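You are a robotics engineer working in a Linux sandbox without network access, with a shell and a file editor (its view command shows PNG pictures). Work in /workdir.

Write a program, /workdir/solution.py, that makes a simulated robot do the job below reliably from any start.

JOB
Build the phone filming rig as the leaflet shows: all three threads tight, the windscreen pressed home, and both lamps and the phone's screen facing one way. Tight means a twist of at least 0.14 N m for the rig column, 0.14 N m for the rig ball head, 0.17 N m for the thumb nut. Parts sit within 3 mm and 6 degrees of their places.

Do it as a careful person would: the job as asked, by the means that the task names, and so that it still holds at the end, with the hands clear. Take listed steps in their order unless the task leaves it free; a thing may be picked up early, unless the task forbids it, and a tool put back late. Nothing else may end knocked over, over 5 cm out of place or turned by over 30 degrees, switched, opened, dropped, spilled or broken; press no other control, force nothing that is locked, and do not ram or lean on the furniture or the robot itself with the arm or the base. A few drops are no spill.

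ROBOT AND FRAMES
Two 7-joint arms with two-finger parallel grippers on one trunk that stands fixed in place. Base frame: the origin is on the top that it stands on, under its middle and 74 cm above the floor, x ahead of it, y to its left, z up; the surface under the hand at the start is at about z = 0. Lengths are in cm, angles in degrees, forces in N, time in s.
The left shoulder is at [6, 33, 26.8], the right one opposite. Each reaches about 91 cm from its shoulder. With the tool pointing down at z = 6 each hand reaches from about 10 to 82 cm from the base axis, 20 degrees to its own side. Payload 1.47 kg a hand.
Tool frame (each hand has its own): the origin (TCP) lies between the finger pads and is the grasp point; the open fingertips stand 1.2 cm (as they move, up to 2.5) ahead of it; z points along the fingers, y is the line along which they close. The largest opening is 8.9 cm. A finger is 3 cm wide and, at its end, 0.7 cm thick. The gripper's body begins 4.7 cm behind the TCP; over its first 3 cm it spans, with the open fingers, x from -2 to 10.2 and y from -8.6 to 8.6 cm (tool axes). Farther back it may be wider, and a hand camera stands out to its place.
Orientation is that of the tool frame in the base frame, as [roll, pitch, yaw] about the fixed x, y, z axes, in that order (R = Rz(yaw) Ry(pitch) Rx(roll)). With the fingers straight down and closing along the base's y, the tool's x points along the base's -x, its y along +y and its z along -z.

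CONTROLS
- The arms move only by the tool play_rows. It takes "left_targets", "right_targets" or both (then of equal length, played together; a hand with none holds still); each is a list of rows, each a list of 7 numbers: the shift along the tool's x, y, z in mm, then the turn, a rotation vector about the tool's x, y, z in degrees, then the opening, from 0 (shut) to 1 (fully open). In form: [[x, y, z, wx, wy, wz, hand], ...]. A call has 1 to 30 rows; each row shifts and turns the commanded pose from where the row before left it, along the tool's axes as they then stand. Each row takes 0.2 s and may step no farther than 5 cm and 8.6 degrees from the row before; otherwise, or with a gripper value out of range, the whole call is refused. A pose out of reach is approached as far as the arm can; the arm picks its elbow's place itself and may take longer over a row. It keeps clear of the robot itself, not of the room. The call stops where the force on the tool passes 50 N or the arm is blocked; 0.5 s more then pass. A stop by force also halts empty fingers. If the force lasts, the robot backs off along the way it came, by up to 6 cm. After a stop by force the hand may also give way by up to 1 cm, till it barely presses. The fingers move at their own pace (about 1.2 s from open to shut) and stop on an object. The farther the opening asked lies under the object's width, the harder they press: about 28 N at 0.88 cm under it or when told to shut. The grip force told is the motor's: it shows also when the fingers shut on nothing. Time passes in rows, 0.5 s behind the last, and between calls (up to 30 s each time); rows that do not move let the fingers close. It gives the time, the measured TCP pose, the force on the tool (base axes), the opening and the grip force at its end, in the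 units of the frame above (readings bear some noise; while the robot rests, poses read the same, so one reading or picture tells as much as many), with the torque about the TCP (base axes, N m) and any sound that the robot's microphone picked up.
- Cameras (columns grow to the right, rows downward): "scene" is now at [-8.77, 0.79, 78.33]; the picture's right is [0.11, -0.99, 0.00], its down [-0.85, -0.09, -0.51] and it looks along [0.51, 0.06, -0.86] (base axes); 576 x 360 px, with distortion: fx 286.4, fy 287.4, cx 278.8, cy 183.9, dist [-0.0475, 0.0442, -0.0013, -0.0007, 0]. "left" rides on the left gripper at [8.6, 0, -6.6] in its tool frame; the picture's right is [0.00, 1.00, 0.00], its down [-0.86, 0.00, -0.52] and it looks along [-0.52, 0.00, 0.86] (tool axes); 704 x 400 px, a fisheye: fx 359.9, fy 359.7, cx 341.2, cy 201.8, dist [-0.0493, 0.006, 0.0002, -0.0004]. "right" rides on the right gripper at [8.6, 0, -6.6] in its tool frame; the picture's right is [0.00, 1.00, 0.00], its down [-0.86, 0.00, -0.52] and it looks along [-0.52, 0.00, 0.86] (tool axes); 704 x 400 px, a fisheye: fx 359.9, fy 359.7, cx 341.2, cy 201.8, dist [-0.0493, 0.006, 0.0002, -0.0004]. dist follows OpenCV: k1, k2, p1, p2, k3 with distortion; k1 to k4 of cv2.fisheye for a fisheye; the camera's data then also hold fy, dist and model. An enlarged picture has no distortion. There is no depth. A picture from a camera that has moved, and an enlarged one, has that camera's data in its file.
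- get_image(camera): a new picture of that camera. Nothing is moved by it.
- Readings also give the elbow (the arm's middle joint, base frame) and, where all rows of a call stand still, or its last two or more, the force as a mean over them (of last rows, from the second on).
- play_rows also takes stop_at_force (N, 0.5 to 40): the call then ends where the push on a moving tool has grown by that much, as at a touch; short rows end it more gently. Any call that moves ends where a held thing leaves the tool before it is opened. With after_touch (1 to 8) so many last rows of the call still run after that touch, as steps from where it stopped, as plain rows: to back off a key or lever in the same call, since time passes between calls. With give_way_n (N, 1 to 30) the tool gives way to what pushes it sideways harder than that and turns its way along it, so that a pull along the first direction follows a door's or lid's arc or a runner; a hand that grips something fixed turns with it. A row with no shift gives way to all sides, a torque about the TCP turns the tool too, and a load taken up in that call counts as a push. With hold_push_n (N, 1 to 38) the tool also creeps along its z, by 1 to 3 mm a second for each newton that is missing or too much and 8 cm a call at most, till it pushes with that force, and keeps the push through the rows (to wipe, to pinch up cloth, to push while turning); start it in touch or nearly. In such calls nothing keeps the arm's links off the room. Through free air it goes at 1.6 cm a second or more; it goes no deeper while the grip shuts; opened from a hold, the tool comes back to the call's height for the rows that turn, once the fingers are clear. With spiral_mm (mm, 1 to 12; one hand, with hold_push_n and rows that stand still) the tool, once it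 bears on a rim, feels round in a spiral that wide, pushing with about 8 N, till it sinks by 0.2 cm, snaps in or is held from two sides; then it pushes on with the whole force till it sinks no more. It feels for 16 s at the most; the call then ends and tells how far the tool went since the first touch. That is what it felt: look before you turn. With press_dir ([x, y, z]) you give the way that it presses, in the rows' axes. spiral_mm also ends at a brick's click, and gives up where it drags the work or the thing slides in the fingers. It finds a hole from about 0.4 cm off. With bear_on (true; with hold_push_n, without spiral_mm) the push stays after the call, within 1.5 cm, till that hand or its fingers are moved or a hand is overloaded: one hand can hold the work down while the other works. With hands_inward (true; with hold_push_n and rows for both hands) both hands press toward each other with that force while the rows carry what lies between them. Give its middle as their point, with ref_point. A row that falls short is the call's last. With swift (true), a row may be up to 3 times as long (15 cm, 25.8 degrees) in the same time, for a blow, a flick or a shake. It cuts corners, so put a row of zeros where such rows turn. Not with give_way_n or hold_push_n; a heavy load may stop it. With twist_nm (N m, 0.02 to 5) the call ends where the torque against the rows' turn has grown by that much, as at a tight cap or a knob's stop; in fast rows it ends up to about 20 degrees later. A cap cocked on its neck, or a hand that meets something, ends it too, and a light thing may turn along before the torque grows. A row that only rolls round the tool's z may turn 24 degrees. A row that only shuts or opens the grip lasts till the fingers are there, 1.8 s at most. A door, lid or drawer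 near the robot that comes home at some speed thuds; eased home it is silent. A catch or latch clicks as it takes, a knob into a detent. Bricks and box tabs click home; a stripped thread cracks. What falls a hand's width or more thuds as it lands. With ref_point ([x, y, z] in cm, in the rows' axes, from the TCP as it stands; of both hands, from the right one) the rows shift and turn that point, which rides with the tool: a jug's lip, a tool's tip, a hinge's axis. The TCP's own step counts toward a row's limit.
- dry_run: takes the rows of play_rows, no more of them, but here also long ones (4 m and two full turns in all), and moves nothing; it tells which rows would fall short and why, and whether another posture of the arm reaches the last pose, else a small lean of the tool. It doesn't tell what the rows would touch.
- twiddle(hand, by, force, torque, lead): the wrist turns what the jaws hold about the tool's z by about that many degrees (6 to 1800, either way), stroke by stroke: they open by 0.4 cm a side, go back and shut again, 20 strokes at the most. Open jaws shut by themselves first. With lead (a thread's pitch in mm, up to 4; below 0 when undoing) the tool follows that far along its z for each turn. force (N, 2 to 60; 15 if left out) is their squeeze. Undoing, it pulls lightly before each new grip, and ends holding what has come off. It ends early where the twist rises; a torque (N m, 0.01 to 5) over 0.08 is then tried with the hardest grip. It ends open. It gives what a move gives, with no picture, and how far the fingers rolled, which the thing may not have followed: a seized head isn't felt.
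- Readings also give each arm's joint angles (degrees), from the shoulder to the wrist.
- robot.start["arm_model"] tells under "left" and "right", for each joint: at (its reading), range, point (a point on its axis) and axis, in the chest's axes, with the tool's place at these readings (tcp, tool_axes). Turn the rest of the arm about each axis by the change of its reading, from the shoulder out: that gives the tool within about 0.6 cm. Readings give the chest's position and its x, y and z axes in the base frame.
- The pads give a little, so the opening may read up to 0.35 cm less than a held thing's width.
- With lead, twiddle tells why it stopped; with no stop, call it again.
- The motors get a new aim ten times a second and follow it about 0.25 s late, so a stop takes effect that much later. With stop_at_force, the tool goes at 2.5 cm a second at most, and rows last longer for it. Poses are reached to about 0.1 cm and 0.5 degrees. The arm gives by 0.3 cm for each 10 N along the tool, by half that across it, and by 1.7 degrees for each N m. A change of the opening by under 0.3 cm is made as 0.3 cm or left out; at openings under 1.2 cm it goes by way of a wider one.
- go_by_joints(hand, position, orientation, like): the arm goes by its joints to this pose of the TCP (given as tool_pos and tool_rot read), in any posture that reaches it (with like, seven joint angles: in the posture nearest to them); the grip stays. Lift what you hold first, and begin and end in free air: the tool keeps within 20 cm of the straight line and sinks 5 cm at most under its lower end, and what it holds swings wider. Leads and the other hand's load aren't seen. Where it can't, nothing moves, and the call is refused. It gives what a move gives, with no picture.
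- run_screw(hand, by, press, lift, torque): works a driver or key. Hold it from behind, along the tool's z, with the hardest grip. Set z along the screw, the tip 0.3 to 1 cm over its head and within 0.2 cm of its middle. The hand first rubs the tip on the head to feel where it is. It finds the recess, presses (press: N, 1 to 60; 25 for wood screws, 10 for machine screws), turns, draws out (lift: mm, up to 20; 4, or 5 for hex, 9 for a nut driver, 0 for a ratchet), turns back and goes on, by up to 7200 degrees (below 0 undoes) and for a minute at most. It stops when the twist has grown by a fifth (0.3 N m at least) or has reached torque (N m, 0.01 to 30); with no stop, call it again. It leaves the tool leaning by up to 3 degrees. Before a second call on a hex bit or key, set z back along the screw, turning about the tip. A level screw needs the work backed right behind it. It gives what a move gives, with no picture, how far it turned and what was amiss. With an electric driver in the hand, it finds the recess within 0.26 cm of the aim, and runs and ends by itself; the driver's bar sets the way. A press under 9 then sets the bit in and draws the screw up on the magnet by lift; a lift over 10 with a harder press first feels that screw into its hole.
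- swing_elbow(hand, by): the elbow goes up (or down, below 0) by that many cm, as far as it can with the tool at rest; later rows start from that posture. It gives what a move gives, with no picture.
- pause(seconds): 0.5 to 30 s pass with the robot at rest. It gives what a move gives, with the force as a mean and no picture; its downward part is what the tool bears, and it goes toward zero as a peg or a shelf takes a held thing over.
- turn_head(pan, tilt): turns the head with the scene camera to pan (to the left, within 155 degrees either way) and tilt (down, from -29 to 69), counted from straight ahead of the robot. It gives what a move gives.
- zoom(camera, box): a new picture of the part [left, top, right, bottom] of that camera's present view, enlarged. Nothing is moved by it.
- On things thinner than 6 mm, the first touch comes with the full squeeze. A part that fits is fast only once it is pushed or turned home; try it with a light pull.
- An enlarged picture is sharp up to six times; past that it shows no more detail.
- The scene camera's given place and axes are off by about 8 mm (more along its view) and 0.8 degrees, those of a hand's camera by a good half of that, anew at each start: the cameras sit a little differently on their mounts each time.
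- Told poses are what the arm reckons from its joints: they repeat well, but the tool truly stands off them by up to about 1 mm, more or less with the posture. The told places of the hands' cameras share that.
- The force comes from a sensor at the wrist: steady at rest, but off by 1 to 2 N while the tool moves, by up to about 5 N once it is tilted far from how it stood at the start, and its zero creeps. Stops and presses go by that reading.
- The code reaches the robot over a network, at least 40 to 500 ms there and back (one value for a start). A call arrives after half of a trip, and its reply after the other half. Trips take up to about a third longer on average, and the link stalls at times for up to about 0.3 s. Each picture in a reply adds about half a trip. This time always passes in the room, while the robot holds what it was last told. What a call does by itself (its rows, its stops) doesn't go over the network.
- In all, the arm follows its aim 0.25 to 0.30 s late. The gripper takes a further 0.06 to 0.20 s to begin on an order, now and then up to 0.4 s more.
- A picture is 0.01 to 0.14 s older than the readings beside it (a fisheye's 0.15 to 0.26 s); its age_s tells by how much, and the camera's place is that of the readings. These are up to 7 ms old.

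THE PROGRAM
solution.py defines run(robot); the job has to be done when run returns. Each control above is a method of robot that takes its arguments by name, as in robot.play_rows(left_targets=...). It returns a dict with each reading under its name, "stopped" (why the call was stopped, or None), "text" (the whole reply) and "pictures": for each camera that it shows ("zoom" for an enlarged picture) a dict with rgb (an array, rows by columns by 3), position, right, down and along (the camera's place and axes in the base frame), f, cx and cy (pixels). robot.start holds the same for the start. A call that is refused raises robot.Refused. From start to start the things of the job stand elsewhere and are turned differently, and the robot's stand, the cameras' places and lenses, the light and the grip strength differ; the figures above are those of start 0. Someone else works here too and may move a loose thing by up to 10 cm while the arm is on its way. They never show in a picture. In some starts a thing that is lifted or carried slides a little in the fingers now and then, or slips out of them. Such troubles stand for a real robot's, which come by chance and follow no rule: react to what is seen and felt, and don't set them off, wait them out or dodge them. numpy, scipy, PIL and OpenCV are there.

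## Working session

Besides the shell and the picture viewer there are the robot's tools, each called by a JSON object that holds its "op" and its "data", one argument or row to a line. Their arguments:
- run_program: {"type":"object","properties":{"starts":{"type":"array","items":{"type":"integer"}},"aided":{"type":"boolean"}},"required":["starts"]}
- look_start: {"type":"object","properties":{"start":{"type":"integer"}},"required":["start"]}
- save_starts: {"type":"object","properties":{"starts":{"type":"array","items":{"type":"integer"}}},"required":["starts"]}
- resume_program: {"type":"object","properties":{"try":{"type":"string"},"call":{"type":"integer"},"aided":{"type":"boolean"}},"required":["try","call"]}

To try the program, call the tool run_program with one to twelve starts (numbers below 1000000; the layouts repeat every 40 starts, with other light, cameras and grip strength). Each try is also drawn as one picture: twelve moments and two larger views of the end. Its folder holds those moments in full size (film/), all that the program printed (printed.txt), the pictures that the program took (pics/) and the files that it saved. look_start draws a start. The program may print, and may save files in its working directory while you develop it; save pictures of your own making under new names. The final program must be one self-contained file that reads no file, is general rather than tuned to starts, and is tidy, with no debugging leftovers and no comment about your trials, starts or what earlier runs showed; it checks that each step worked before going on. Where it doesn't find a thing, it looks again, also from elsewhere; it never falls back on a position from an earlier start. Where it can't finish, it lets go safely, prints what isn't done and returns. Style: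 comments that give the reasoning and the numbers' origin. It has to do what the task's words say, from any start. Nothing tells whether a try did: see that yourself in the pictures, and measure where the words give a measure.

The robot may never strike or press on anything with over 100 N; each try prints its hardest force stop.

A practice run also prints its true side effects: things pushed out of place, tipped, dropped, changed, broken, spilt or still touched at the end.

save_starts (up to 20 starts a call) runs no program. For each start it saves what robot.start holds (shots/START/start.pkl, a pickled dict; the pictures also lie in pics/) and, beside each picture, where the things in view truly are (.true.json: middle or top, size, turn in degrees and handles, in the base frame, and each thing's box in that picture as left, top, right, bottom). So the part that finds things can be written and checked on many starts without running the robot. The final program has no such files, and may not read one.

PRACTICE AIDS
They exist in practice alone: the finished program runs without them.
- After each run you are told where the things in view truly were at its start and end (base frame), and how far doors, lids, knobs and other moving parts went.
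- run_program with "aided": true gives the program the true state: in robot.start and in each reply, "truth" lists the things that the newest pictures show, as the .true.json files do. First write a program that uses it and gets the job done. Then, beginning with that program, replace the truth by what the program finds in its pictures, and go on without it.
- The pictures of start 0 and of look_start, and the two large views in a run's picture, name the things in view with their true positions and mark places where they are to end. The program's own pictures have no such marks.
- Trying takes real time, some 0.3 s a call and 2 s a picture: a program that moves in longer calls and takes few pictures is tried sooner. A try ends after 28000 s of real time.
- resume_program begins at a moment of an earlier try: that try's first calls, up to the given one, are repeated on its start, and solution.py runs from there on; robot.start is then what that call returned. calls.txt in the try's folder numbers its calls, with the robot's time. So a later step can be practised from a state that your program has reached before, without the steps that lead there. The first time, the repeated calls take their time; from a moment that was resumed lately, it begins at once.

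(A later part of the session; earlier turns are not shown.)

```bash
cd /workdir && cat src/60_handle.py
```

```text
# ---------------------------------------------------------------- taking, carrying and letting go

def corners(*bodies):
    return np.concatenate([apply(b.T, b.shape.all_corners) for b in bodies])


def measure(job, parts, views, sigma):
    """Fits parts that rest together.  `sigma`: along the table, upward, in lean and in yaw."""
    along, up, tilt, yaw = sigma
    body = joined(parts) if len(parts) > 1 else parts[0]
    others = [b for b in job.bodies() if b not in parts and all(b is not hand.held for hand in job.hands)]
    fit = Fit(views, body, others, pose(body.middle()), [along, along, up, tilt, tilt, yaw])
    note("measure", parts[-1].name, len(views), fit, fit.newest)
    return fit


def locate(job, parts, views, sigma, least):
    """Corrects the pose of these parts and of all that they carry, if the newest view bears it out."""
    fit = measure(job, parts, views, sigma)
    if fit.newest < least or fit.count < 30:
        parts[-1].mistaken.append(parts[-1].T)
        raise Trouble(f"the {parts[-1].name} isn't where it was", parts[-1].middle())
    move_along([p for p in job.parts.values() if parts[0] in p.stack()], fit.T @ inv(parts[0].T))
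    return fit.quality


def look_from_the_side(hand, part, tool):
    """A view of a part from over a pose of the tool, with the wrist rolled aside; in a list, empty if there is none."""
    roll = -hand.arm.roll_sense * np.sign(hand.arm.solve([tool], hand.q)[0][0, 6] or 1)  # away from the nearer limit
    poses = [tool @ shift(z=-extra) @ turn("z", a * roll) for a in (110, -110, 70, -70, 0) for extra in (4, 9)]
    return [hand.look(corners(part), 2)] if hand.go_to_first(poses) else []


def check_way_round(job, hand, part, views):
    """Some parts have much the same outline end for end or back to front, so the colours have to agree as well."""
    sightings = [Sighting(view, hand.table_colour, POST) for view in views]
    chart = Chart(sightings, [b for b in job.bodies() if b is not part])
    poses = [part.T, part.reversed()]
    if part.kind == "phone":  # only the lenses on its back tell which end is its top
        back_shows = any(apply(inv(part.T), view.eye)[1] > 3 for view in views)
        poses[1:] = [part.flipped(axis) for axis in ("zy" if back_shows else "z")]
    (present, _), *others = (chart.confirm(part.shape, T) for T in poses)
    score, T = max(others, key=lambda found: found[0] or 0)
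    note("way round", present, [s for s, _ in others])
    if score and score > (present or 1) + 0.04:
        part.T = T
        raise Trouble(f"the {part.name} is the other way round")


def feel_for_support(hand, grip):
    """Sets the fingertips so that, once shut, they end half a mm over what a flat part lies on."""
    advance = (fingertip(grip.width) - fingertip(grip.open)) * -hand.T[2, 2]
    hand.slide(shift(z=-advance - 0.8) @ hand.T, 0.04, stop_at_force=3)
    note("support", box_floor(hand.T, gripper_boxes(grip.open)[:2]), hand.rest())
    hand.go(shift(z=advance + 0.05) @ hand.T, 0.2)


def reach_for(job, move):
    """Brings the open jaws round a part.  One picture can't tell depth well, so it is first seen from two sides."""
    part, hand, grip = move.part, move.hand, move.grip
    hand.claim_room()
    hand.grip = grip
    hand.set_width(grip.open)
    before = grip.T @ shift(z=-retreat(part, grip))
    views = look_from_the_side(hand, part, part.T @ before)
    doubt = 4 if part.askew else 1  # the table tells a part's height and lean better than a picture does
    roughly, finely = (0.6, 0.1 * doubt, doubt, part.yaw_for(0.4)), (0.2, 0.15, 0.5 * doubt, part.yaw_for(0.1))
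    if views:
        locate(job, [part], views, roughly, 0.55)
    hand.travel(part.T @ before, move.q[0])
    views.append(hand.look(corners(part), 1.5))
    seen = locate(job, [part], views, finely if len(views) > 1 else roughly, 0.6)
    if part.kind == "phone" and part.failed or seen < 0.9 and (len(part.spins) == 1 or lean(part.T) > 45):
        check_way_round(job, hand, part, views)
    hand.go(part.T @ before)
    if not hand.approach(part.T @ grip.T, 0.5, 5):
        raise Trouble(f"the fingers met something at the {part.name}", part.middle())


def lift(hand, force):
    """Lifts the held part by 3 cm with at most this added force; whether it came.  If not, the hand goes back.

    A hand that was pulling already could raise the whole stand that way, so the load is weighed as well:
    the stand has over 16 N, the heaviest part 2.2 N, and the reading may be 5 N off.
    """
    start = hand.T
    if hand.slide(shift(z=3) @ start, 0.4, stop_at_force=force) and hand.force[2] > -10:
        return True
    note("lift", hand.force, (hand.T - start)[:3, 3])
    hand.slide(start, 0.2)
    return False


def take(job, move):
    """Grips a part and lifts it."""
    part, hand, grip = move.part, move.hand, move.grip
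    reach_for(job, move)
    if grip.by_edges:
        feel_for_support(hand, grip)
    hand.set_width(0)
    note("width", hand.width, hand.reading("grip_force"), hand.force)
    if not grip.holds(hand.width):
        hand.set_width(grip.open)
        raise Trouble(f"the fingers missed the {part.name}", part.middle())
    hand.held, hand.origin = part, part.T
    hand.hold, hand.depth_error = inv(hand.T) @ part.T, None
    check_hold(job, hand)
    if not lift(hand, 12):
        raise Trouble(f"the {part.name} is caught on something", part.middle())


def look_from_head(job, hand):
    """The head's view of the held part over its seat, or None if the rig can't be made out in it.

    At the rig, the errors in that camera's told pose add up to as much as 3 cm.  So its picture is
    placed by the whole rig, and then by the part that has the seat.
    """
    rig = [part for part in job.parts.values() if part.fitted]
    receiver = min(rig, key=lambda part: np.linalg.norm((part.middle() - hand.held.middle())[:2]))
    whole = View(job.robot.start["pictures"]["scene"], np.eye(4))
    uv, pad = whole.project(corners(hand.held, receiver)), 3.5 * whole.scale(receiver.middle())
    region = np.clip([uv.min(0) - pad, uv.max(0) + pad], 0, whole.size)
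    if (region[1] - region[0]).min() < 2 * pad:
        return None
    picture = job.call("zoom", camera="scene", box=region.ravel().tolist())["pictures"]["zoom"]
    arms = joined([h.outline() for h in job.hands])
    view = View(picture, job.head_mount, joined([arms, hand.held]))

    def place(T, parts, sigma):
        view.T = T
        fit = measure(job, parts, [view], sigma)
        view.T = parts[0].T @ inv(fit.T) @ T
        return fit.quality > 0.65

    offsets = sorted(itertools.product(np.linspace(-3, 3, 5), repeat=2), key=np.linalg.norm)
    placed = any(place(T, rig, (0.8, 0.8, 0.6, 0.6)) for T in [view.T @ shift(*xy) for xy in offsets])
    if not (placed and place(view.T, [receiver], (0.15, 0.15, 0.05, 0.05))):
        return None
    job.head_mount, view.gripper = inv(view.told) @ view.T, arms
    return view


def check_hold(job, hand):
    """Measures how the part sits in the fingers, in which it may have slid or tipped.

    The first picture is taken while the part's place is still known from two sides.  What that
    picture gets wrong in depth is taken out of the later ones.  The hand sees the phone and the
    filters edge on and can't tell a slide from a tilt, so over the rig the head looks at them too.
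    """
    part = hand.held
    view = hand.look(corners(part), 1.5)
    body = Body(part.shape, part.T)
    if part.kind == "windscreen":  # the foam is squashed between the jaws
        squash = inv(hand.hold) @ np.diag([1, min(hand.width / hand.grip.width, 1), 1, 1]) @ hand.hold
        body.shape = Shape(*[(colour, apply(squash, c)) for colour, c in zip(part.shape.colours, part.shape.corners)])
    pads, others = hand.T @ shift(z=fingertip(hand.width) - 1), [b for b in job.bodies() if b is not part]
    face_on = part.name in RACK and part.T[2, 3] > job.parts["bar"].T[2, 3] and look_from_head(job, hand)
    if face_on:
        fit = Fit([view, face_on], body, others, pads, [0.4, 0.15, 0.7, 0.7, 4, 1.0])
        note("hold2", part.name, fit, fit.newest, [e.sure.sum() for e in fit.edges], hand.width)
        if min(fit.quality, fit.newest) > 0.7:
            part.T, hand.hold = fit.T, inv(hand.T) @ fit.T
            return
    tips = (0.5, 0.5) if part.kind == "filter" and not hand.grip.by_edges else (1.5, 8)  # it hangs plumb under its tab
    rolls = 5 * abs(hand.hold[:3, 2]) * (part.kind == "microphone")  # its round neck can roll between the pads
    fit = Fit([view], body, others, pads, [0.2, 0.15, 0.25, *rolls + (0.7, tips[0], 1)])
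    if fit.quality < 0.85:
        loose = Fit([view], body, others, pads, [0.5, 0.1, 0.6, *rolls + (0.7, tips[1], 1)])
        fit = loose if loose.quality > fit.quality + 0.05 else fit
    note("hold", part.name, fit, hand.depth_error, hand.width)
    if fit.quality < 0.5:  # nothing is learnt, and the sense of touch has to do
        return
    sight = unit(part.middle() - view.eye)
    if hand.depth_error is None:
        hand.depth_error = (apply(fit.T, part.shape.middle) - part.middle()) @ sight
    part.T = shift(*(-hand.depth_error * sight)) @ fit.T
    hand.hold = inv(hand.T) @ part.T


def open_hand(hand):
    hand.held = None
    hand.set_width(hand.grip.open)


def draw_back(hand, part):
    hand.go(hand.T @ shift(z=-retreat(part, hand.grip) - 1), 1.0)


def check_rest(job, hand, part):
    """Checks that a part that has been let go is at its pose, to 3 mm and 4 degrees."""
    def is_off(fit):
        return (fit.quality < 0.55 or np.linalg.norm(apply(fit.T, part.shape.middle) - part.middle()) > 0.3
                or apart(fit.T, part.T)[1] > 4)

    views = [hand.look(corners(part), 2)]
    if is_off(measure(job, [part], views, (0.2, 0.2, 1, 2))):
        views += look_from_the_side(hand, part, hand.T)
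        fit = measure(job, [part], views, (0.4, 0.4, 4, 4))
        if is_off(fit):
            part.T, part.lost = fit.T, fit.quality < 0.55
            raise Trouble(f"the {part.name} doesn't sit as it should", part.middle())


def put_down(job, hand, goal, posture):
    """Sets the held part on the table, or back where it was."""
    part = hand.held
    hand.travel(shift(z=5) @ goal @ inv(hand.hold), posture)
    check_hold(job, hand)
    tool = goal @ inv(hand.hold)
    if hand.approach(shift(z=0.6) @ tool, 0.5, 5):
        hand.slide(shift(z=-0.5) @ tool, 0.05, stop_at_force=2.5)
    elif goal is not hand.origin:
        raise Trouble("something is in the way on the table", goal[:3, 3])
    note("put down", (hand.T - tool)[:3, 3], hand.force)
    open_hand(hand)
    part.T = goal
    if goal is not hand.origin:
        part.T, part.askew = shift(z=-corners(part)[:, 2].min()) @ goal, False
    draw_back(hand, part)
    if part.kind == "bar" and lean(goal) > 20:  # it has rolled on by itself
        part.lost = True
        look_again(job, part.middle())
    else:  # a round part that lies may roll a cm or so as the jaws open
        doubt = 0.8 if part.kind in ROUND and lean(goal) > 45 else 0.3
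        locate(job, [part], [hand.look(corners(part), 1.2 + doubt)], (doubt, 0.1, 0.5, 3), 0.55)


def set_aside(job, hand):
    """Lowers the held part, just as it hangs, on any free spot that the hand can reach.  It may topple there."""
    part = hand.held
    lowered = shift(*-part.middle()[:2], 4 - corners(part)[:, 2].min()) @ hand.T
    poses = [spot @ turn("z", a) @ lowered for spot in free_spots(job, part) for a in range(0, 360, 60)]
    hand.go_to_first(poses + [hand.T])
    hand.slide(shift(z=-corners(part)[:, 2].min() - 1) @ hand.T, 0.15, stop_at_force=4)
    open_hand(hand)
    draw_back(hand, part)
    part.mistaken.append(part.T)


def drag(job, move):
    """Presses on a part with the shut fingers and draws it along.  Rubber holds better than the table does."""
    part, hand = move.part, move.hand
    hand.claim_room()
    hand.set_width(0)
    tool = shift(z=0.7) @ part.T @ move.grip.T
    hand.travel(tool @ shift(z=-3), move.q[0])
    if hand.approach(tool, 0.5, 5) and not hand.slide(shift(z=-1.4) @ tool, 0.04, stop_at_force=3):
        before = hand.T
        hand.go(shift(z=-0.1) @ hand.T)  # some 4 N more, by the arm's give
        note("drag", hand.rest(), (hand.T - tool)[2, 3] + 0.7)
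        hand.slide(shift(*(move.goal - part.T)[:2, 3]) @ hand.T, 0.5, stop_at_force=12)
        note("dragged", hand.rest(), (hand.T - before)[:3, 3])
        part.T = shift(*(hand.T - before)[:2, 3]) @ part.T
        hand.go(shift(z=0.8) @ hand.T)
    hand.go(hand.T @ shift(z=-4), 1.0)
    part.mistaken.append(part.T)
    look_again(job, part.middle())


def line_up(job, step, move):
    """Brings the held part over its seat, both being measured with the same camera; gives its goal."""
    hand, receiver = move.hand, job.parts[step.on]
    # The screwed stand is one piece, and its wide foot tells best where its axis is.
    receivers = receiver.stack() if receiver.kind in ROUND + ("base",) else [receiver]
    spin, above, views = inv(upright(place_of(job, step))) @ move.goal, shift(z=step.entry + 0.8), []
    spin = turn("z", heading(spin[:3, 0]))
    for side in (1, -1):  # the held part hides what is right under it
        tool = above @ place_of(job, step) @ spin @ inv(hand.hold)
        if hand.go_to_first([tool @ shift(-4, side * y, -z) for y in (7, 4) for z in (2, 5, 8, 11)]):
            views.append(hand.look(corners(*receivers), 1.5))
            views[-1].gripper = joined([views[-1].gripper, move.part])
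    if not views:
        raise NoWay(f"the {receiver.name} can't be looked at")
    sigma = {"bar": (0.25, 0.15, 0.2, 2.5), "lamp": (0.25, 0.15, 0.4, 2), "cradle": (0.25, 0.15, 0.4, 2),
             "microphone": (0.25, 0.15, 0.4, 2)}.get(receiver.kind, (0.3, 0.15, 0.02, 0.01))
    locate(job, receivers, views, sigma, 0.5)
    goal = place_of(job, step) @ spin
    hand.travel(shift(z=1.6) @ above @ goal @ inv(hand.hold), move.q[1])  # it may have slid down by 2 cm
    check_hold(job, hand)
    return goal
```

```bash
cd /workdir && cat src/65_mount.py src/70_job.py
```

```text
# ---------------------------------------------------------------- fitting parts to the rig

GIVE = np.array([0.015, 0.015, 0.04])  # cm for each newton: the arm's give, and along the tool the pads' too
# Where to try next when a part bears on a rim.  The chamfers catch it from about 1 mm off.
PECKS = [shift(), *[shift(*turn("z", first + a)[:2, 0] * r)
                    for r, first in ((0.13, 90), (0.26, 45)) for a in (0, 180, 90, 270)]]
# Pitch in mm, and the twist in N m that the job asks for.
THREADS = {"column": (1.5, 0.14), "ball head": (1.5, 0.14), "nut": (1.25, 0.17)}
EXTRA_TWIST = 0.06  # the wrist's reading is good to about 0.02 N m


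def height_over(hand, goal):
    return (hand.T @ hand.hold)[2, 3] - goal[2, 3]


def touch_down(hand, goal, entry):
    """Lowers the held part, giving way to the side; gives the height over the goal at which it came to bear."""
    free = hand.rest()

    def sink(to, step):
        drop = height_over(hand, goal) - to
        return drop <= 0 or hand.slide(shift(z=-drop) @ hand.T, step, stop_at_force=3)

    for _ in range(6):
        # The arm stops a quarter of a second late, so it creeps wherever a touch is likely.
        if sink(entry + 0.3, 0.2) and sink(entry - 0.5, 0.04) and sink(0.4, 0.12) and sink(-0.6, 0.04):
            break
        note("stop", height_over(hand, goal), hand.force - free)
        if height_over(hand, goal) < 0.45:
            break
        hand.go(shift(z=-0.12) @ hand.T)
        push = hand.rest() - free
        note("bears", height_over(hand, goal), push, hand.reading("wrist_torque"))
        if np.hypot(*push[:2]) > 0.7:
            hand.go(shift(*(push[:2] * GIVE[:2] + unit(push[:2]) * 0.02), 0.05) @ hand.T)
        elif push[2] > 2:
            break
    return height_over(hand, goal)


def pass_back_wall(hand, goal):
    """The cradle's back wall stands 8 mm higher than its sides.

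    So the phone comes down in front of it, leans on it, and is guided by it into the slot.
    """
    for y, z in ((-0.25, 5.2), (-0.25, 4.4), (0.2, 4.4), (0.2, 3.4), (0, 3.4)):
        if not hand.slide(goal @ shift(0, y, z) @ inv(hand.hold), 0.07, stop_at_force=3):
            return


def lower_in(job, hand, goal, entry, deep_enough=None):
    """Sinks the held part into its seat.  Where it bears too high, it is lifted and tried a little to the side.

    Heights are known to about 0.3 cm, and a part that is most of the way down a long slot slides home by itself.
    """
    deep_enough = deep_enough or max(0.4, entry / 5)
    for peck in PECKS:
        hand.slide(shift(z=entry + 0.5) @ goal @ peck @ inv(hand.hold), 0.5, stop_at_force=5)
        if hand.held.kind == "phone" and goal[2, 3] > 10:  # on the rig, and not back in the rack
            pass_back_wall(hand, goal @ peck)
        height = touch_down(hand, goal, entry)
        note("down", hand.held.name, height)
        if -0.45 < height < deep_enough:
            return
        hand.go(shift(z=entry + 1 - height) @ hand.T, 0.5)
        check_hold(job, hand)
    raise Trouble(f"the {hand.held.name} doesn't go into its seat", goal[:3, 3])


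def set_in(job, step, hand, goal):
    """For the bar, the feet on their pegs, the filters and the phone: all rest in place by their weight."""
    part = hand.held
    if part.kind == "filter" and hand.grip.by_edges:
        lower_in(job, hand, goal, step.entry, LAST_SLIDE + 0.4)
        hand.go(shift(z=0.15) @ hand.T)
    else:
        lower_in(job, hand, goal, step.entry)
    open_hand(hand)
    part.T = goal
    draw_back(hand, part)


def press_on(job, step, hand, goal):
    """Slips the windscreen over the microphone and presses it home with the shut fingers, till it snaps."""
    part = hand.held
    job.snapped = False
    lower_in(job, hand, goal, step.entry, step.entry - 1)
    hand.slide(goal @ inv(hand.hold), 0.1, stop_at_force=8)
    note("pushed", height_over(hand, goal), hand.force, job.snapped)
    open_hand(hand)
    draw_back(hand, part)
    hand.set_width(0)
    tip = goal @ shift(z=part.shape.all_corners[:, 2].max() + fingertip(0))
    home = pose(tip[:3, 3], hand.T[:3, :3])
    hand.go(shift(z=part.T[2, 3] - goal[2, 3] + 0.8) @ home, 0.5)
    if hand.slide(shift(z=-0.7) @ home, 0.1, stop_at_force=3):
        raise Trouble("the windscreen isn't on the microphone", goal[:3, 3])
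    for force in (10, 17, 24, 31, 38):  # such a fit takes up to 35 N
        hand.play(np.zeros((12, 6)), hold_push_n=force)
        note("pressed", force, hand.T[2, 3] - home[2, 3], hand.force, job.snapped)
        if job.snapped:
            break
    hand.go(shift(z=4) @ home, 0.5)
    part.T = goal
    hand.set_width(hand.grip.open)


# -- threads

def wind_back(hand, to):
    """Rolls the tool till the wrist's last joint stands `to` degrees clockwise of its middle."""
    by = to - hand.arm.roll_sense * math.degrees(hand.q[6])
    n = int(abs(by) / 20) + 1
    hand.play([[0, 0, 0, 0, 0, by / n]] * n)


def turn_held(hand, degrees, **options):
    """Turns the held part clockwise about its own axis."""
    n = math.ceil(degrees / 7)
    axis = upright(hand.T @ hand.hold)
    row = pose_twist(inv(hand.T) @ axis @ turn("z", -degrees / n) @ inv(axis) @ hand.T) * ROW_UNITS
    hand.play([row] * n, **options)


def holds_fast(hand, free):
    """Whether the held part resists a light pull.  `free` is the force on the tool when the part hangs in it.

    The arm has 1 mm of play and may be pushing as yet, so it rises in steps.  Each can add 6 N, and the
    base would lift at 15.
    """
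    start = hand.T
    for _ in range(4):
        hand.go(shift(z=0.2) @ hand.T, 0.1)
        pull = (free - hand.rest())[2]
        note("pull", pull)
        if pull > 2:
            hand.go(start, 0.1)
            return True
    return False


def start_thread(job, hand, goal, entry):
    """Gives the held part most of a turn under a light push, and tries with a pull whether it has caught."""
    for peck in PECKS[:5]:
        wind_back(hand, -170)
        spin = turn("z", heading((inv(goal) @ hand.T @ hand.hold)[:3, 0]))
        tool = goal @ peck @ spin @ inv(hand.hold)
        hand.go(shift(z=entry + 0.4) @ tool, 0.5)
        free = hand.rest()
        if hand.slide(shift(z=entry - 0.7) @ tool, 0.04, stop_at_force=3):
            break
        note("touch", height_over(hand, goal), hand.force - free)
        for _ in range(4):
            turn_held(hand, 80, hold_push_n=4)
            note("turn", height_over(hand, goal), hand.force - free, hand.reading("wrist_torque"), np.degrees(hand.q[6]))
        for _ in range(4):  # till the tool bears nothing, so that the part's axis is the thread's
            push = hand.rest() - free
            note("ease", push)
            if np.linalg.norm(push) < 1:
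                break
            hand.go(shift(*push * GIVE) @ hand.T)
        if holds_fast(hand, free):
            return
        hand.go(shift(z=0.5) @ hand.T, 0.5)
        check_hold(job, hand)
    raise Trouble(f"the {hand.held.name}'s thread doesn't catch", goal[:3, 3])


def tighten(hand, twist):
    """Turns in small steps with the hardest grip till the wrist feels this twist; gives the most that it felt.

    The jaws slip over the nut's lobes, so they may have to turn by a whole lobe, 45 degrees, to bite.
    """
    def felt():
        hand.rest()
        return hand.reading("wrist_torque")[2]

    hand.set_width(hand.grip.width + 1)
    wind_back(hand, min(hand.arm.roll_sense * math.degrees(hand.q[6]) - 20, 90))
    zero, twists = (felt() + felt()) / 2, []
    hand.set_width(0)
    for _ in range(20):
        hand.play([[0, 0, 0, 0, 0, 3]])
        twists.append(felt() - zero)
        if min(twists[-2:]) > twist - 0.02 and twists[-1] >= twist:
            break
    note("twists", np.array(twists), hand.width, hand.reading("grip_force"), hand.force)
    return max(twists)


def stands_on_stud(job, step):
    """Whether a threaded part has been left on its stud, where it is at most 8 mm over its seat."""
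    T = job.parts[step.part].T
    return step.part in THREADS and lean(T) < 10 and np.linalg.norm((T - place_of(job, step))[:3, 3]) < 1.5


def drive_home(job, step, hand):
    """Turns a part that stands on its stud, between the open jaws, till it is tight."""
    part = job.parts[step.part]
    pitch, asked = THREADS[part.name]
    hand.go(shift(*part.T[:3, 3]) @ shift(z=hand.grip.T[2, 3]) @ turn("z", heading(hand.T[:3, 0])) @ DOWN, 0.3)
    wind_back(hand, -90)
    part.T = place_of(job, step)
    for _ in range(4):  # four to five turns bring it home, and a call makes about three
        reply = hand.command("twiddle", hand=hand.side, by=1800, force=15, lead=pitch, torque=asked + 0.04)
        hand.opening = hand.width / FULL_WIDTH
        note("twiddle", reply["text"].split("\n")[-3:], hand.T[2, 3] - part.T[2, 3] - hand.grip.T[2, 3])
        if reply["stopped"]:
            break
    twist = 0
    for _ in range(3):
        if twist < asked + EXTRA_TWIST / 2:
            twist = tighten(hand, asked + EXTRA_TWIST)
    open_hand(hand)
    draw_back(hand, part)
    if twist < asked:
        raise Trouble(f"the {part.name} doesn't get tight")
    print(f"The {part.name} is tight at {twist:.2f} N m.")


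def screw_on(job, step, hand, goal):
    start_thread(job, hand, goal, step.entry)
    open_hand(hand)
    drive_home(job, step, hand)


def find_bar_again(job, hand):
    """The bar turns along clockwise as the nut gets tight."""
    bar = job.parts["bar"]
    views, before = [hand.look(corners(job.parts["nut"]), 6)], bar.T
    for yaw in range(-8, -180, -14):
        bar.T = before @ turn("z", yaw)
        with contextlib.suppress(Trouble):
            locate(job, [bar], views, (0.1, 0.1, 0.1, 6), 0.7)
            return
    bar.T = before


# ---------------------------------------------------------------- the job

# A step is given up after so many attempts, or when one and the same thing has gone wrong so often.
# Slips come by chance and say nothing about the next attempt, so only the first limit holds for them.
ATTEMPTS, SAME_TROUBLE = 18, 6


class Job:
    """The robot and all that is known of the table."""

    def __init__(self, robot):
        self.robot, self.readings = robot, robot.start
        self.parts = {name: Part(name) for name in ["base"] + [step.part for step in STEPS]}
        self.fixed = []  # the leaflet, the rack and the partition
        self.table = None  # which points of the grid are on the table
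        self.floor = 0  # the height under which things may stand that are not known yet
        self.calibrated = False
        self.head_mount = np.eye(4)  # how the head's camera truly sits against its told pose
        self.bar_yaw = 0
        self.snapped = False  # whether the microphone has heard a snap
        self.move = None  # the move that is under way
        self.done = []
        self.hands = [Hand(self, side) for side in ("left", "right")]

    def call(self, name, **arguments):
        reply = getattr(self.robot, name)(**arguments)
        if "left_tool_pos" in reply:
            self.readings = reply
        self.snapped |= any(line.startswith("heard") and "snap" in line for line in reply["text"].splitlines())
        return reply

    def other(self, hand):
        return self.hands[hand is self.hands[0]]

    def bodies(self):
        return [part for part in self.parts.values() if not part.lost] + self.fixed

    def steps_left(self):
        """The steps that are not done, or whose part has come off again."""
        return [step for step in STEPS if not (step.part in self.done and self.parts[step.part].fitted)]


def prepare(job, step):
    """Stands parts on free spots till nothing keeps the step's part from being fitted."""
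    for _ in range(4):
        job.move = plan_preparation(job, step)
        if not job.move:
            return
        note("SHIFT", job.move.part.name, job.move.hand.side, job.move.cost, job.move.goal[:2, 3])
        if job.move.grip.width:
            take(job, job.move)
            put_down(job, job.move.hand, job.move.goal, job.move.q[1])
        else:
            drag(job, job.move)


def fit_part(job, step):
    part = job.parts[step.part]
    if part.lost:
        raise Trouble(f"the {part.name} can't be found", job.parts["base"].middle())
    # The bar will overhang some of the table, so what is in its way is moved before it goes on.
    for later in job.steps_left()[1:] if part.kind == "bar" else []:
        prepare(job, later)
    prepare(job, step)
    job.move = plan_step(job, step) or (part.name not in THREADS and plan_step(job, step, upright_tool=False))
    if not job.move:
        raise Trouble(f"no hand can bring the {part.name} to its place", part.middle())
    hand = job.move.hand
    note("FIT", part.name, hand.side, job.move.cost, job.move.grip.width, np.degrees(job.move.q).round())
    if stands_on_stud(job, step):  # after an attempt that was broken off; a lift would take the whole stand along
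        part.askew = True
        reach_for(job, job.move)
        drive_home(job, step, hand)
    else:
        take(job, job.move)
        fasten = screw_on if part.name in THREADS else press_on if part.kind == "windscreen" else set_in
        fasten(job, step, hand, line_up(job, step, job.move))
    part.T = place_of(job, step)
    if part.kind == "nut":
        find_bar_again(job, hand)
    check_rest(job, hand, part)
    part.on = job.parts[step.on]


def put_back(job, hand):
    part = hand.held
    if part.name in RACK and lean(hand.origin) < 10:
        depth = EMPTY_RACK.all_corners[:, 2].max() - hand.origin[2, 3]
        hand.travel(shift(z=depth + 2) @ hand.origin @ inv(hand.hold))
        check_hold(job, hand)
        lower_in(job, hand, hand.origin, depth)
        open_hand(hand)
        part.T = hand.origin
        draw_back(hand, part)
    else:
        put_down(job, hand, hand.origin, job.move.q[0])


def free_hand(job, hand, first_try):
    """Puts back what the hand holds, and gets the fingers clear."""
    if hand.held:
        part = hand.held
        if not lift(hand, 8):  # it is caught, so it won't fall
            open_hand(hand)
            draw_back(hand, part)
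        elif first_try:
            put_back(job, hand)
        else:
            set_aside(job, hand)
            look_again(job, part.middle())
    elif not hand.parked and hand.gap_at(hand.room(), hand.q) < 2:
        hand.set_width(hand.width + 1)
        hand.slide(hand.T @ shift(z=-7), 0.7, stop_at_force=10)


def recover(job, trouble):
    """Frees the hands and looks at what has changed."""
    if job.move:
        job.move.part.failed.append(job.move)
    for attempt in range(3):
        try:
            for hand in job.hands:
                free_hand(job, hand, attempt == 0)
            if trouble.where is not None:
                look_again(job, trouble.where)
            return
        except Trouble as more:
            print(f"While recovering: {more}.")
            trouble.where = trouble.where if more.where is None else more.where


def build(job):
    """Works through the steps, each in several attempts if need be, till all are done or one is given up."""
    troubles = collections.defaultdict(collections.Counter)
    while job.steps_left():
        step = job.steps_left()[0]
        checkpoint(job, step.part)
        try:
            fit_part(job, step)
            job.done.append(step.part)
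        except Trouble as trouble:
            print(f"Fitting the {step.part}: {trouble}.")
            count = troubles[step.part]
            count[str(trouble)] += 1
            recover(job, trouble)
            stuck = count[str(trouble)] >= SAME_TROUBLE and not isinstance(trouble, Slip)
            if stuck or count.total() >= ATTEMPTS or any(hand.held for hand in job.hands):
                return


def let_go_safely(job):
    """Sets down whatever is still held, and draws the arms in."""
    for hand in job.hands:
        with contextlib.suppress(Trouble, job.robot.Refused):
            if hand.held:
                set_aside(job, hand)
            hand.park()


def run(robot):
    job = Job(robot)
    try:
        survey(job)
        choose_bar_yaw(job)
        build(job)
    except Exception as error:  # whatever it is, the hands still have to be freed
        print(f"Stopped: {error}.")
        note(__import__("traceback").format_exc())
    let_go_safely(job)
    left = [step.part for step in job.steps_left()]
    print("Not done: " + ", ".join(left) + "." if left else "The rig is built.")
```

```bash
cd /workdir && ls runs/048_start6039 runs/048_start6039/pics | head -80; cat runs/048_start6039/printed.txt | tail -40; echo ------; cat runs/048_start6017/printed.txt | tail -40; ls dev
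```

```text
runs/048_start6039:
calls.txt
film
film.png
pics
printed.txt
solution.py

runs/048_start6039/pics:
000_left.json
000_left.png
000_right.json
000_right.png
000_scene.json
000_scene.png
010_zoom.json
010_zoom.png
013_zoom.json
013_zoom.png
018_zoom.json
018_zoom.png
021_zoom.json
021_zoom.png
029_zoom.json
029_zoom.png
032_zoom.json
032_zoom.png
037_zoom.json
037_zoom.png
040_zoom.json
040_zoom.png
048_zoom.json
048_zoom.png
052_zoom.json
052_zoom.png
055_zoom.json
055_zoom.png
059_zoom.json
059_zoom.png
063_zoom.json
063_zoom.png
066_zoom.json
066_zoom.png
070_zoom.json
070_zoom.png
073_zoom.json
073_zoom.png
081_zoom.json
081_zoom.png
085_zoom.json
085_zoom.png
089_zoom.json
089_zoom.png
092_zoom.json
092_zoom.png
096_zoom.json
096_zoom.png
099_zoom.json
099_zoom.png
103_zoom.json
103_zoom.png
106_zoom.json
106_zoom.png
115_zoom.json
115_zoom.png
119_zoom.json
119_zoom.png
124_zoom.json
124_zoom.png
127_zoom.json
127_zoom.png
131_zoom.json
131_zoom.png
140_zoom.json
140_zoom.png
144_zoom.json
144_zoom.png
151_zoom.json
151_zoom.png
158_zoom.json
Fitting the column: the column isn't where it was.
The column is tight at 0.21 N m.
The ball head is tight at 0.24 N m.
Fitting the bar: the bar slipped.
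Fitting the bar: no hand can bring the bar to its place.
Fitting the bar: no hand can bring the bar to its place.
Fitting the bar: no hand can bring the bar to its place.
Fitting the bar: no hand can bring the bar to its place.
Fitting the bar: no hand can bring the bar to its place.
Fitting the bar: no hand can bring the bar to its place.
Not done: bar, nut, lamp 1, cradle, microphone, lamp 2, windscreen, white filter, phone, orange filter.
------
Fitting the column: the column isn't where it was.
The column is tight at 0.23 N m.
Fitting the ball head: the ball head slipped.
Fitting the ball head: the ball head slipped.
Fitting the ball head: the ball head doesn't get tight.
Fitting the ball head: the ball head isn't where it was.
The ball head is tight at 0.22 N m.
The nut is tight at 0.24 N m.
Fitting the white filter: the white filter slipped.
The rig is built.
S.py
allT.pkl
before_wrap.py
blob.py
build.sh
ck.py
ck.sh
ck2.py
devlib.py
devlib_old.py
drop.py
e1.py
e10.py
e2.py
e20.py
e21.py
e22.py
e23.py
e3.py
e4.py
e5.py
e6.py
e60.py
e61.py
e62.py
e7.py
e8.py
e9.py
ed.py
exp_data.py
exp_present.py
fa.txt
fake.py
fake_out.txt
fb.txt
final.py
final_v1.py
final_v2.py
final_v3.py
final_v4.py
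final_v5.py
grid.py
grid2.py
kin0.py
layouts.py
leafchk.py
lib0.py
m0.png
m1.png
m2.png
m3.png
mont.py
offl.py
p1.py
p2.py
p3.py
p4.py
p5.py
pv.py
shapefit.py
short.py
sm.py
src_bak1
src_bak2
src_bak3
src_bak4
src_bak5
src_bak6
src_bak7
src_bak8
sv.py
sv2.py
t1.py
t10.py
t11.py
t2.py
t20.py
t21.py
t22.py
t23.py
t24.py
t25.py
t26.py
t27.py
t3.py
t30.py
t31.py
t32.py
t33.py
t34.py
t35.py
t36.py
t37.py
t38.py
t39.py
t4.py
t40.py
t41.py
t42.py
t5.py
t6.py
t60.py
t61.py
t7.py
t8.py
t9.py
v.png
v0.png
v1.png
v2.png
v5.png
v6.png
vis.py
```

```bash
cd /workdir && cat dev/t31.py; echo -----; sed -n 1,200p dev/fake.py
```

```text
"""t31.py layout part... : fake drops in each rest pose"""
from fake import *
def drop(n,name,k,seed,verbose=False):
    DEV['quiet']=not verbose; DEV['n']=0; LOG.clear(); r=Kin(n); job=r.job=truth_job(n,r); t=time.time()
    for h in job.hands: r.q[h.side]=PARKED.copy()
    job.readings=r.sync()
    for h in job.hands: h.T=h.told()
    choose_bar_yaw(job); step=[s for s in STEPS if s.part==name][0]
    for s in STEPS[:STEPS.index(step)]:
        p=job.parts[s.part]; p.T=place_of(job,s); p.on=job.parts[s.on]; job.done.append(s.part)
        if s.part=='nut': fb(job,None)
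    p=job.parts[name]; rng=np.random.default_rng(seed+n); room=job.hands[0].room(without=[p],planning=True)
    if name in RACK: k=1+k%(len(p.rests)-1)
    if k>=len(p.rests): return
    for i in range(500):
        T=shift(*(p.T[:2,3]+rng.normal(0,7,2)))@turn('z',rng.uniform(0,360))@p.rests[k]
        if room.load_gap(Body(p.shape,T))>.3 and job.table[tuple(((T[:2,3]-GRID[0,0])/CELL).astype(int))]: break
    p.T=T; ok=carry_out(job,step); s=''
    for l in LOG:
        w=l.split('] ',1)[1].split()
        if w[0] in('FIT','SHIFT'):
            i=[x in('left','right') for x in w].index(True); s+=' %s%s:%s%.1f'%('>' if w[0]=='SHIFT' else '',''.join(x[:3] for x in w[1:i])[:4],w[i][0].upper(),float(w[i+1]))
        elif w[0] in('PRINT','SHORT','REFUSED'):
            m=' {'+' '.join(w[1:]).replace('Fitting the ','').replace('there is ','')[:60]+'}'
            if not s.endswith(m): s+=m
    m=job.move
    offl._print(n,name,'up',p.rests[k][2,:3].round(1),T[:2,3].round(),'OK' if ok else 'FAIL','%.0fs'%(time.time()-t),s,flush=True)
def ffs(hand,grip): pass
offl.feel_for_support=ffs; offl.ATTEMPTS=1
if __name__=='__main__':
    for n in sys.argv[1].split(','):
        for name in sys.argv[2:]:
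            for k in range(6): drop(int(n),name,k,k+int(os.environ.get("SEED",0)))
-----
"""kinematic fake: fake.py layouts..."""
import offl
from offl import *
class Kin(FakeRobot):
    def __init__(s,n):
        super().__init__(n); s.r={k:v for k,v in s.start.items() if k not in('pictures',)}; s.arm={h:Arm(s.start,h) for h in('left','right')}; s.r['t']=0; s.job=None; s.bad=[]
        s.q={h:np.radians(s.r[h+'_joint angles']) for h in s.arm}; s.sync()
    def sync(s,**k):
        for h,a in s.arm.items():
            T=a.forward(s.q[h][None])[0][0]; s.r[h+'_tool_pos']=T[:3,3].tolist(); s.r[h+'_tool_rot']=Rotation.from_matrix(T[:3,:3]).as_euler('xyz',degrees=True).tolist(); s.r[h+'_joint angles']=np.degrees(s.q[h]).tolist()
        return {**s.r,'stopped':None,'text':'',**k}
    def dry_run(s,**k): return dict(text='ok')
    def pause(s,seconds): s.r['t']+=seconds+.3; return s.sync()
    def go_by_joints(s,hand,position,orientation,like):
        T=pose(position,Rotation.from_euler('xyz',orientation,degrees=True).as_matrix()); q,ok=s.arm[hand].descend(T[None],np.radians(like)[None],6)
        o='left' if hand=='right' else 'right'; ob=s.arm[o].balls(s.q[o])
        for u in np.linspace(0,1,12)[1:]:
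            qq=s.q[hand]+(q[0]-s.q[hand])*u; TT=s.arm[hand].forward(qq[None])[0][0]
            if min(ball_gap(s.arm[hand].balls(qq)[1:],ob),(box_distance(apply(inv(TT),ob[:,:3]),gripper_boxes(5)).min(1)-ob[:,3]).min())<5: raise s.Refused('other arm')
        s.r['t']+=1.5+abs(q[0]-s.q[hand]).max(); s.q[hand]=q[0]; return s.sync()
    def play_rows(s,**k):
        for h,a in s.arm.items():
            rows=k.get(h+'_targets')
            if rows:
                T=a.forward(s.q[h][None])[0][0]; q=s.q[h][None]
                for i,r in enumerate(rows):
                    T=T@twist_pose(np.array(r[:6])/ROW_UNITS)
                    if i%6==5 or i==len(rows)-1:
                        q,ok=a.descend(T[None],q,6)
                        if not ok[0]: s.bad.append('short'); note('SHORT',h,T[:3,3],np.degrees(q[0]).round())
                s.q[h]=q[0]; w=rows[-1][6]*FULL_WIDTH; hand=s.job.hands[h=='right']
                s.r[h+'_width']=max(w,s.job.move.grip.width) if s.job.move and s.job.move.hand is hand else w; s.r['t']+=.2*len(rows)+.8
        return s.sync()
class DummyFit:
    def __init__(s,views,body,*a): s.T=body.T; s.quality=s.newest=1.; s.count=99
class DV: pass
def zoom(s,c,h):
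    v=DV(); v.gripper=gripper_body(s.T,s.width); v.eye=(s.T@CAMERA)[:3,3]; s.job.robot.r['t']+=1.5; return v
def fasten(job,step,hand,goal):
    p=hand.held
    if p.name in THREADS:
        hand.go(shift(z=1.2)@goal@inv(hand.hold)); wind_back(hand,-170); turn_held(hand,320); wind_back(hand,0)
    else: hand.go(goal@inv(hand.hold))
    open_hand(hand); p.T=goal; draw_back(hand,p)
def fb(job,hand): job.parts['bar'].T=job.parts['bar'].T@turn('z',-8)
def la(job,p): note('LOOK AGAIN')
offl.Fit=DummyFit; Hand.zoom=zoom; offl.screw_on=offl.press_on=offl.set_in=fasten; offl.find_bar_again=fb; offl.look_again=la
_pd=offl.put_down
def pd(job,hand,goal,q):
    _s=Hand.slide
    def sl(s,g,step=2.,**o): return _s(s,shift(z=.5)@g if o.get('stop_at_force')==2.5 else g,step,**o)
    Hand.slide=sl
    try: _pd(job,hand,goal,q)
    finally: Hand.slide=_s
offl.look_from_head=lambda *a: None; offl.put_down=pd; offl.check_way_round=lambda *a: None
def dr(job,move):
    hand=move.hand; job.other(hand).park(); hand.set_width(0); tool=shift(z=.7)@move.part.T@move.grip.T; hand.travel(tool@shift(z=-3),move.q[0]); hand.go(tool); hand.go(shift(z=.7)@move.goal@move.grip.T); move.part.T=move.goal; hand.go(hand.T@shift(z=-4)); note('PRINT','drag',lean(hand.T@DOWN))
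offl.drag=dr
offl.print=lambda *a: note('PRINT',*a)
def one(n,verbose=False):
    DEV['quiet']=not verbose; DEV['n']=0; LOG.clear(); r=Kin(n); job=r.job=truth_job(n,r); t=time.time()
    for h in job.hands: r.q[h.side]=PARKED.copy()
    job.readings=r.sync()
    for h in job.hands: h.T=h.told()
    choose_bar_yaw(job); build(job)
    let_go_safely(job)
    s=''
    for l in LOG:
        w=l.split('] ',1)[1].split()
        if w[0] in('FIT','SHIFT'):
            i=[x in('left','right') for x in w].index(True); s+=' %s%s:%s%.1f'%('>' if w[0]=='SHIFT' else '',''.join(x[:3] for x in w[1:i])[:4],w[i][0].upper(),float(w[i+1]))
        elif w[0] in('PRINT','SHORT','REFUSED'):
            m=' {'+' '.join(w[1:]).replace('Fitting the ','').replace('there is ','')[:50]+'}'
            if not s.endswith(m): s+=m
    _print(n,'OK' if len(job.done)==12 else 'FAIL','%.0fs'%(time.time()-t),'yaw%d'%job.bar_yaw,s,flush=True); return job
_print=offl._print
if __name__=='__main__':
    for n in sys.argv[1:]: one(int(n),len(sys.argv)==2 and 'V' in os.environ)
```

```bash
cd /workdir && wc -l runs/048_start6017/calls.txt runs/048_start6039/calls.txt && grep -n "twiddle" runs/048_start6017/calls.txt | cut -c1-330 ; cat dev/drop.py | head -80; cat dev/e22.py
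```

```text
 1282 runs/048_start6017/calls.txt
  474 runs/048_start6039/calls.txt
 1756 total
207:207 393.5 s twiddle
208:208 413.4 s twiddle
424:424 719.9 s twiddle
656:656 1085.6 s twiddle
878:878 1498.8 s twiddle
879:879 1544.5 s twiddle

DROPS={}; RNG=np.random.default_rng(0)
_take=take
def take(job,move):
    _take(job,move); part,hand=move.part,move.hand
    if DROPS.get(part.name,0)>0:
        DROPS[part.name]-=1
        if DROPS[part.name]%2: return
        d=unit(unit((move.goal-part.T)[:3,3]*[1,1,0])*RNG.uniform(.3,1.5)+UP); v=RNG.uniform(1.2,2.8); n=6; k=RNG.integers(1,4)
        room=hand.room()
        for i in range(1,n+1):
            T=shift(*(d*v*i))@hand.T
            if min(room.hand_gap(T,hand.grip.open),room.load_gap(Body(part.shape,T@hand.hold)))<1: d=UP; v=1.0
        row=list(hand.T[:3,:3].T@d*v*10)+[0,0,0]
        hand.held=None; part.lost=True; part.T=shift(*(d*v*(k+1)))@part.T
        hand.command('play_rows',**{hand.side+'_targets':[row+[0 if i<k else hand.grip.open/FULL_WIDTH] for i in range(n)]}); hand.opening=hand.grip.open/FULL_WIDTH
        note('DEVDROP',part.name,d,v,k); hand.rest(1)
        raise Trouble(f'the {part.name} was dropped on purpose',part.middle())
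def finish(job):
    try: build(job)
    finally:
        let_go_safely(job)
        print('done',len(job.done))

_run=run
def run(robot):
    global RNG
    RNG=np.random.default_rng(int(abs(sum(robot.start['left_tool_pos'])+sum(robot.start['right_tool_pos']))*100)+SEED)
    for s in STEPS:
        if RNG.random()<PDROP: DROPS[s.part]=1+(s.part in('column','ball head','windscreen') and RNG.random()<.5)
    note('DROPS',DROPS); _run(robot)
SEED=0; PDROP=.45
```

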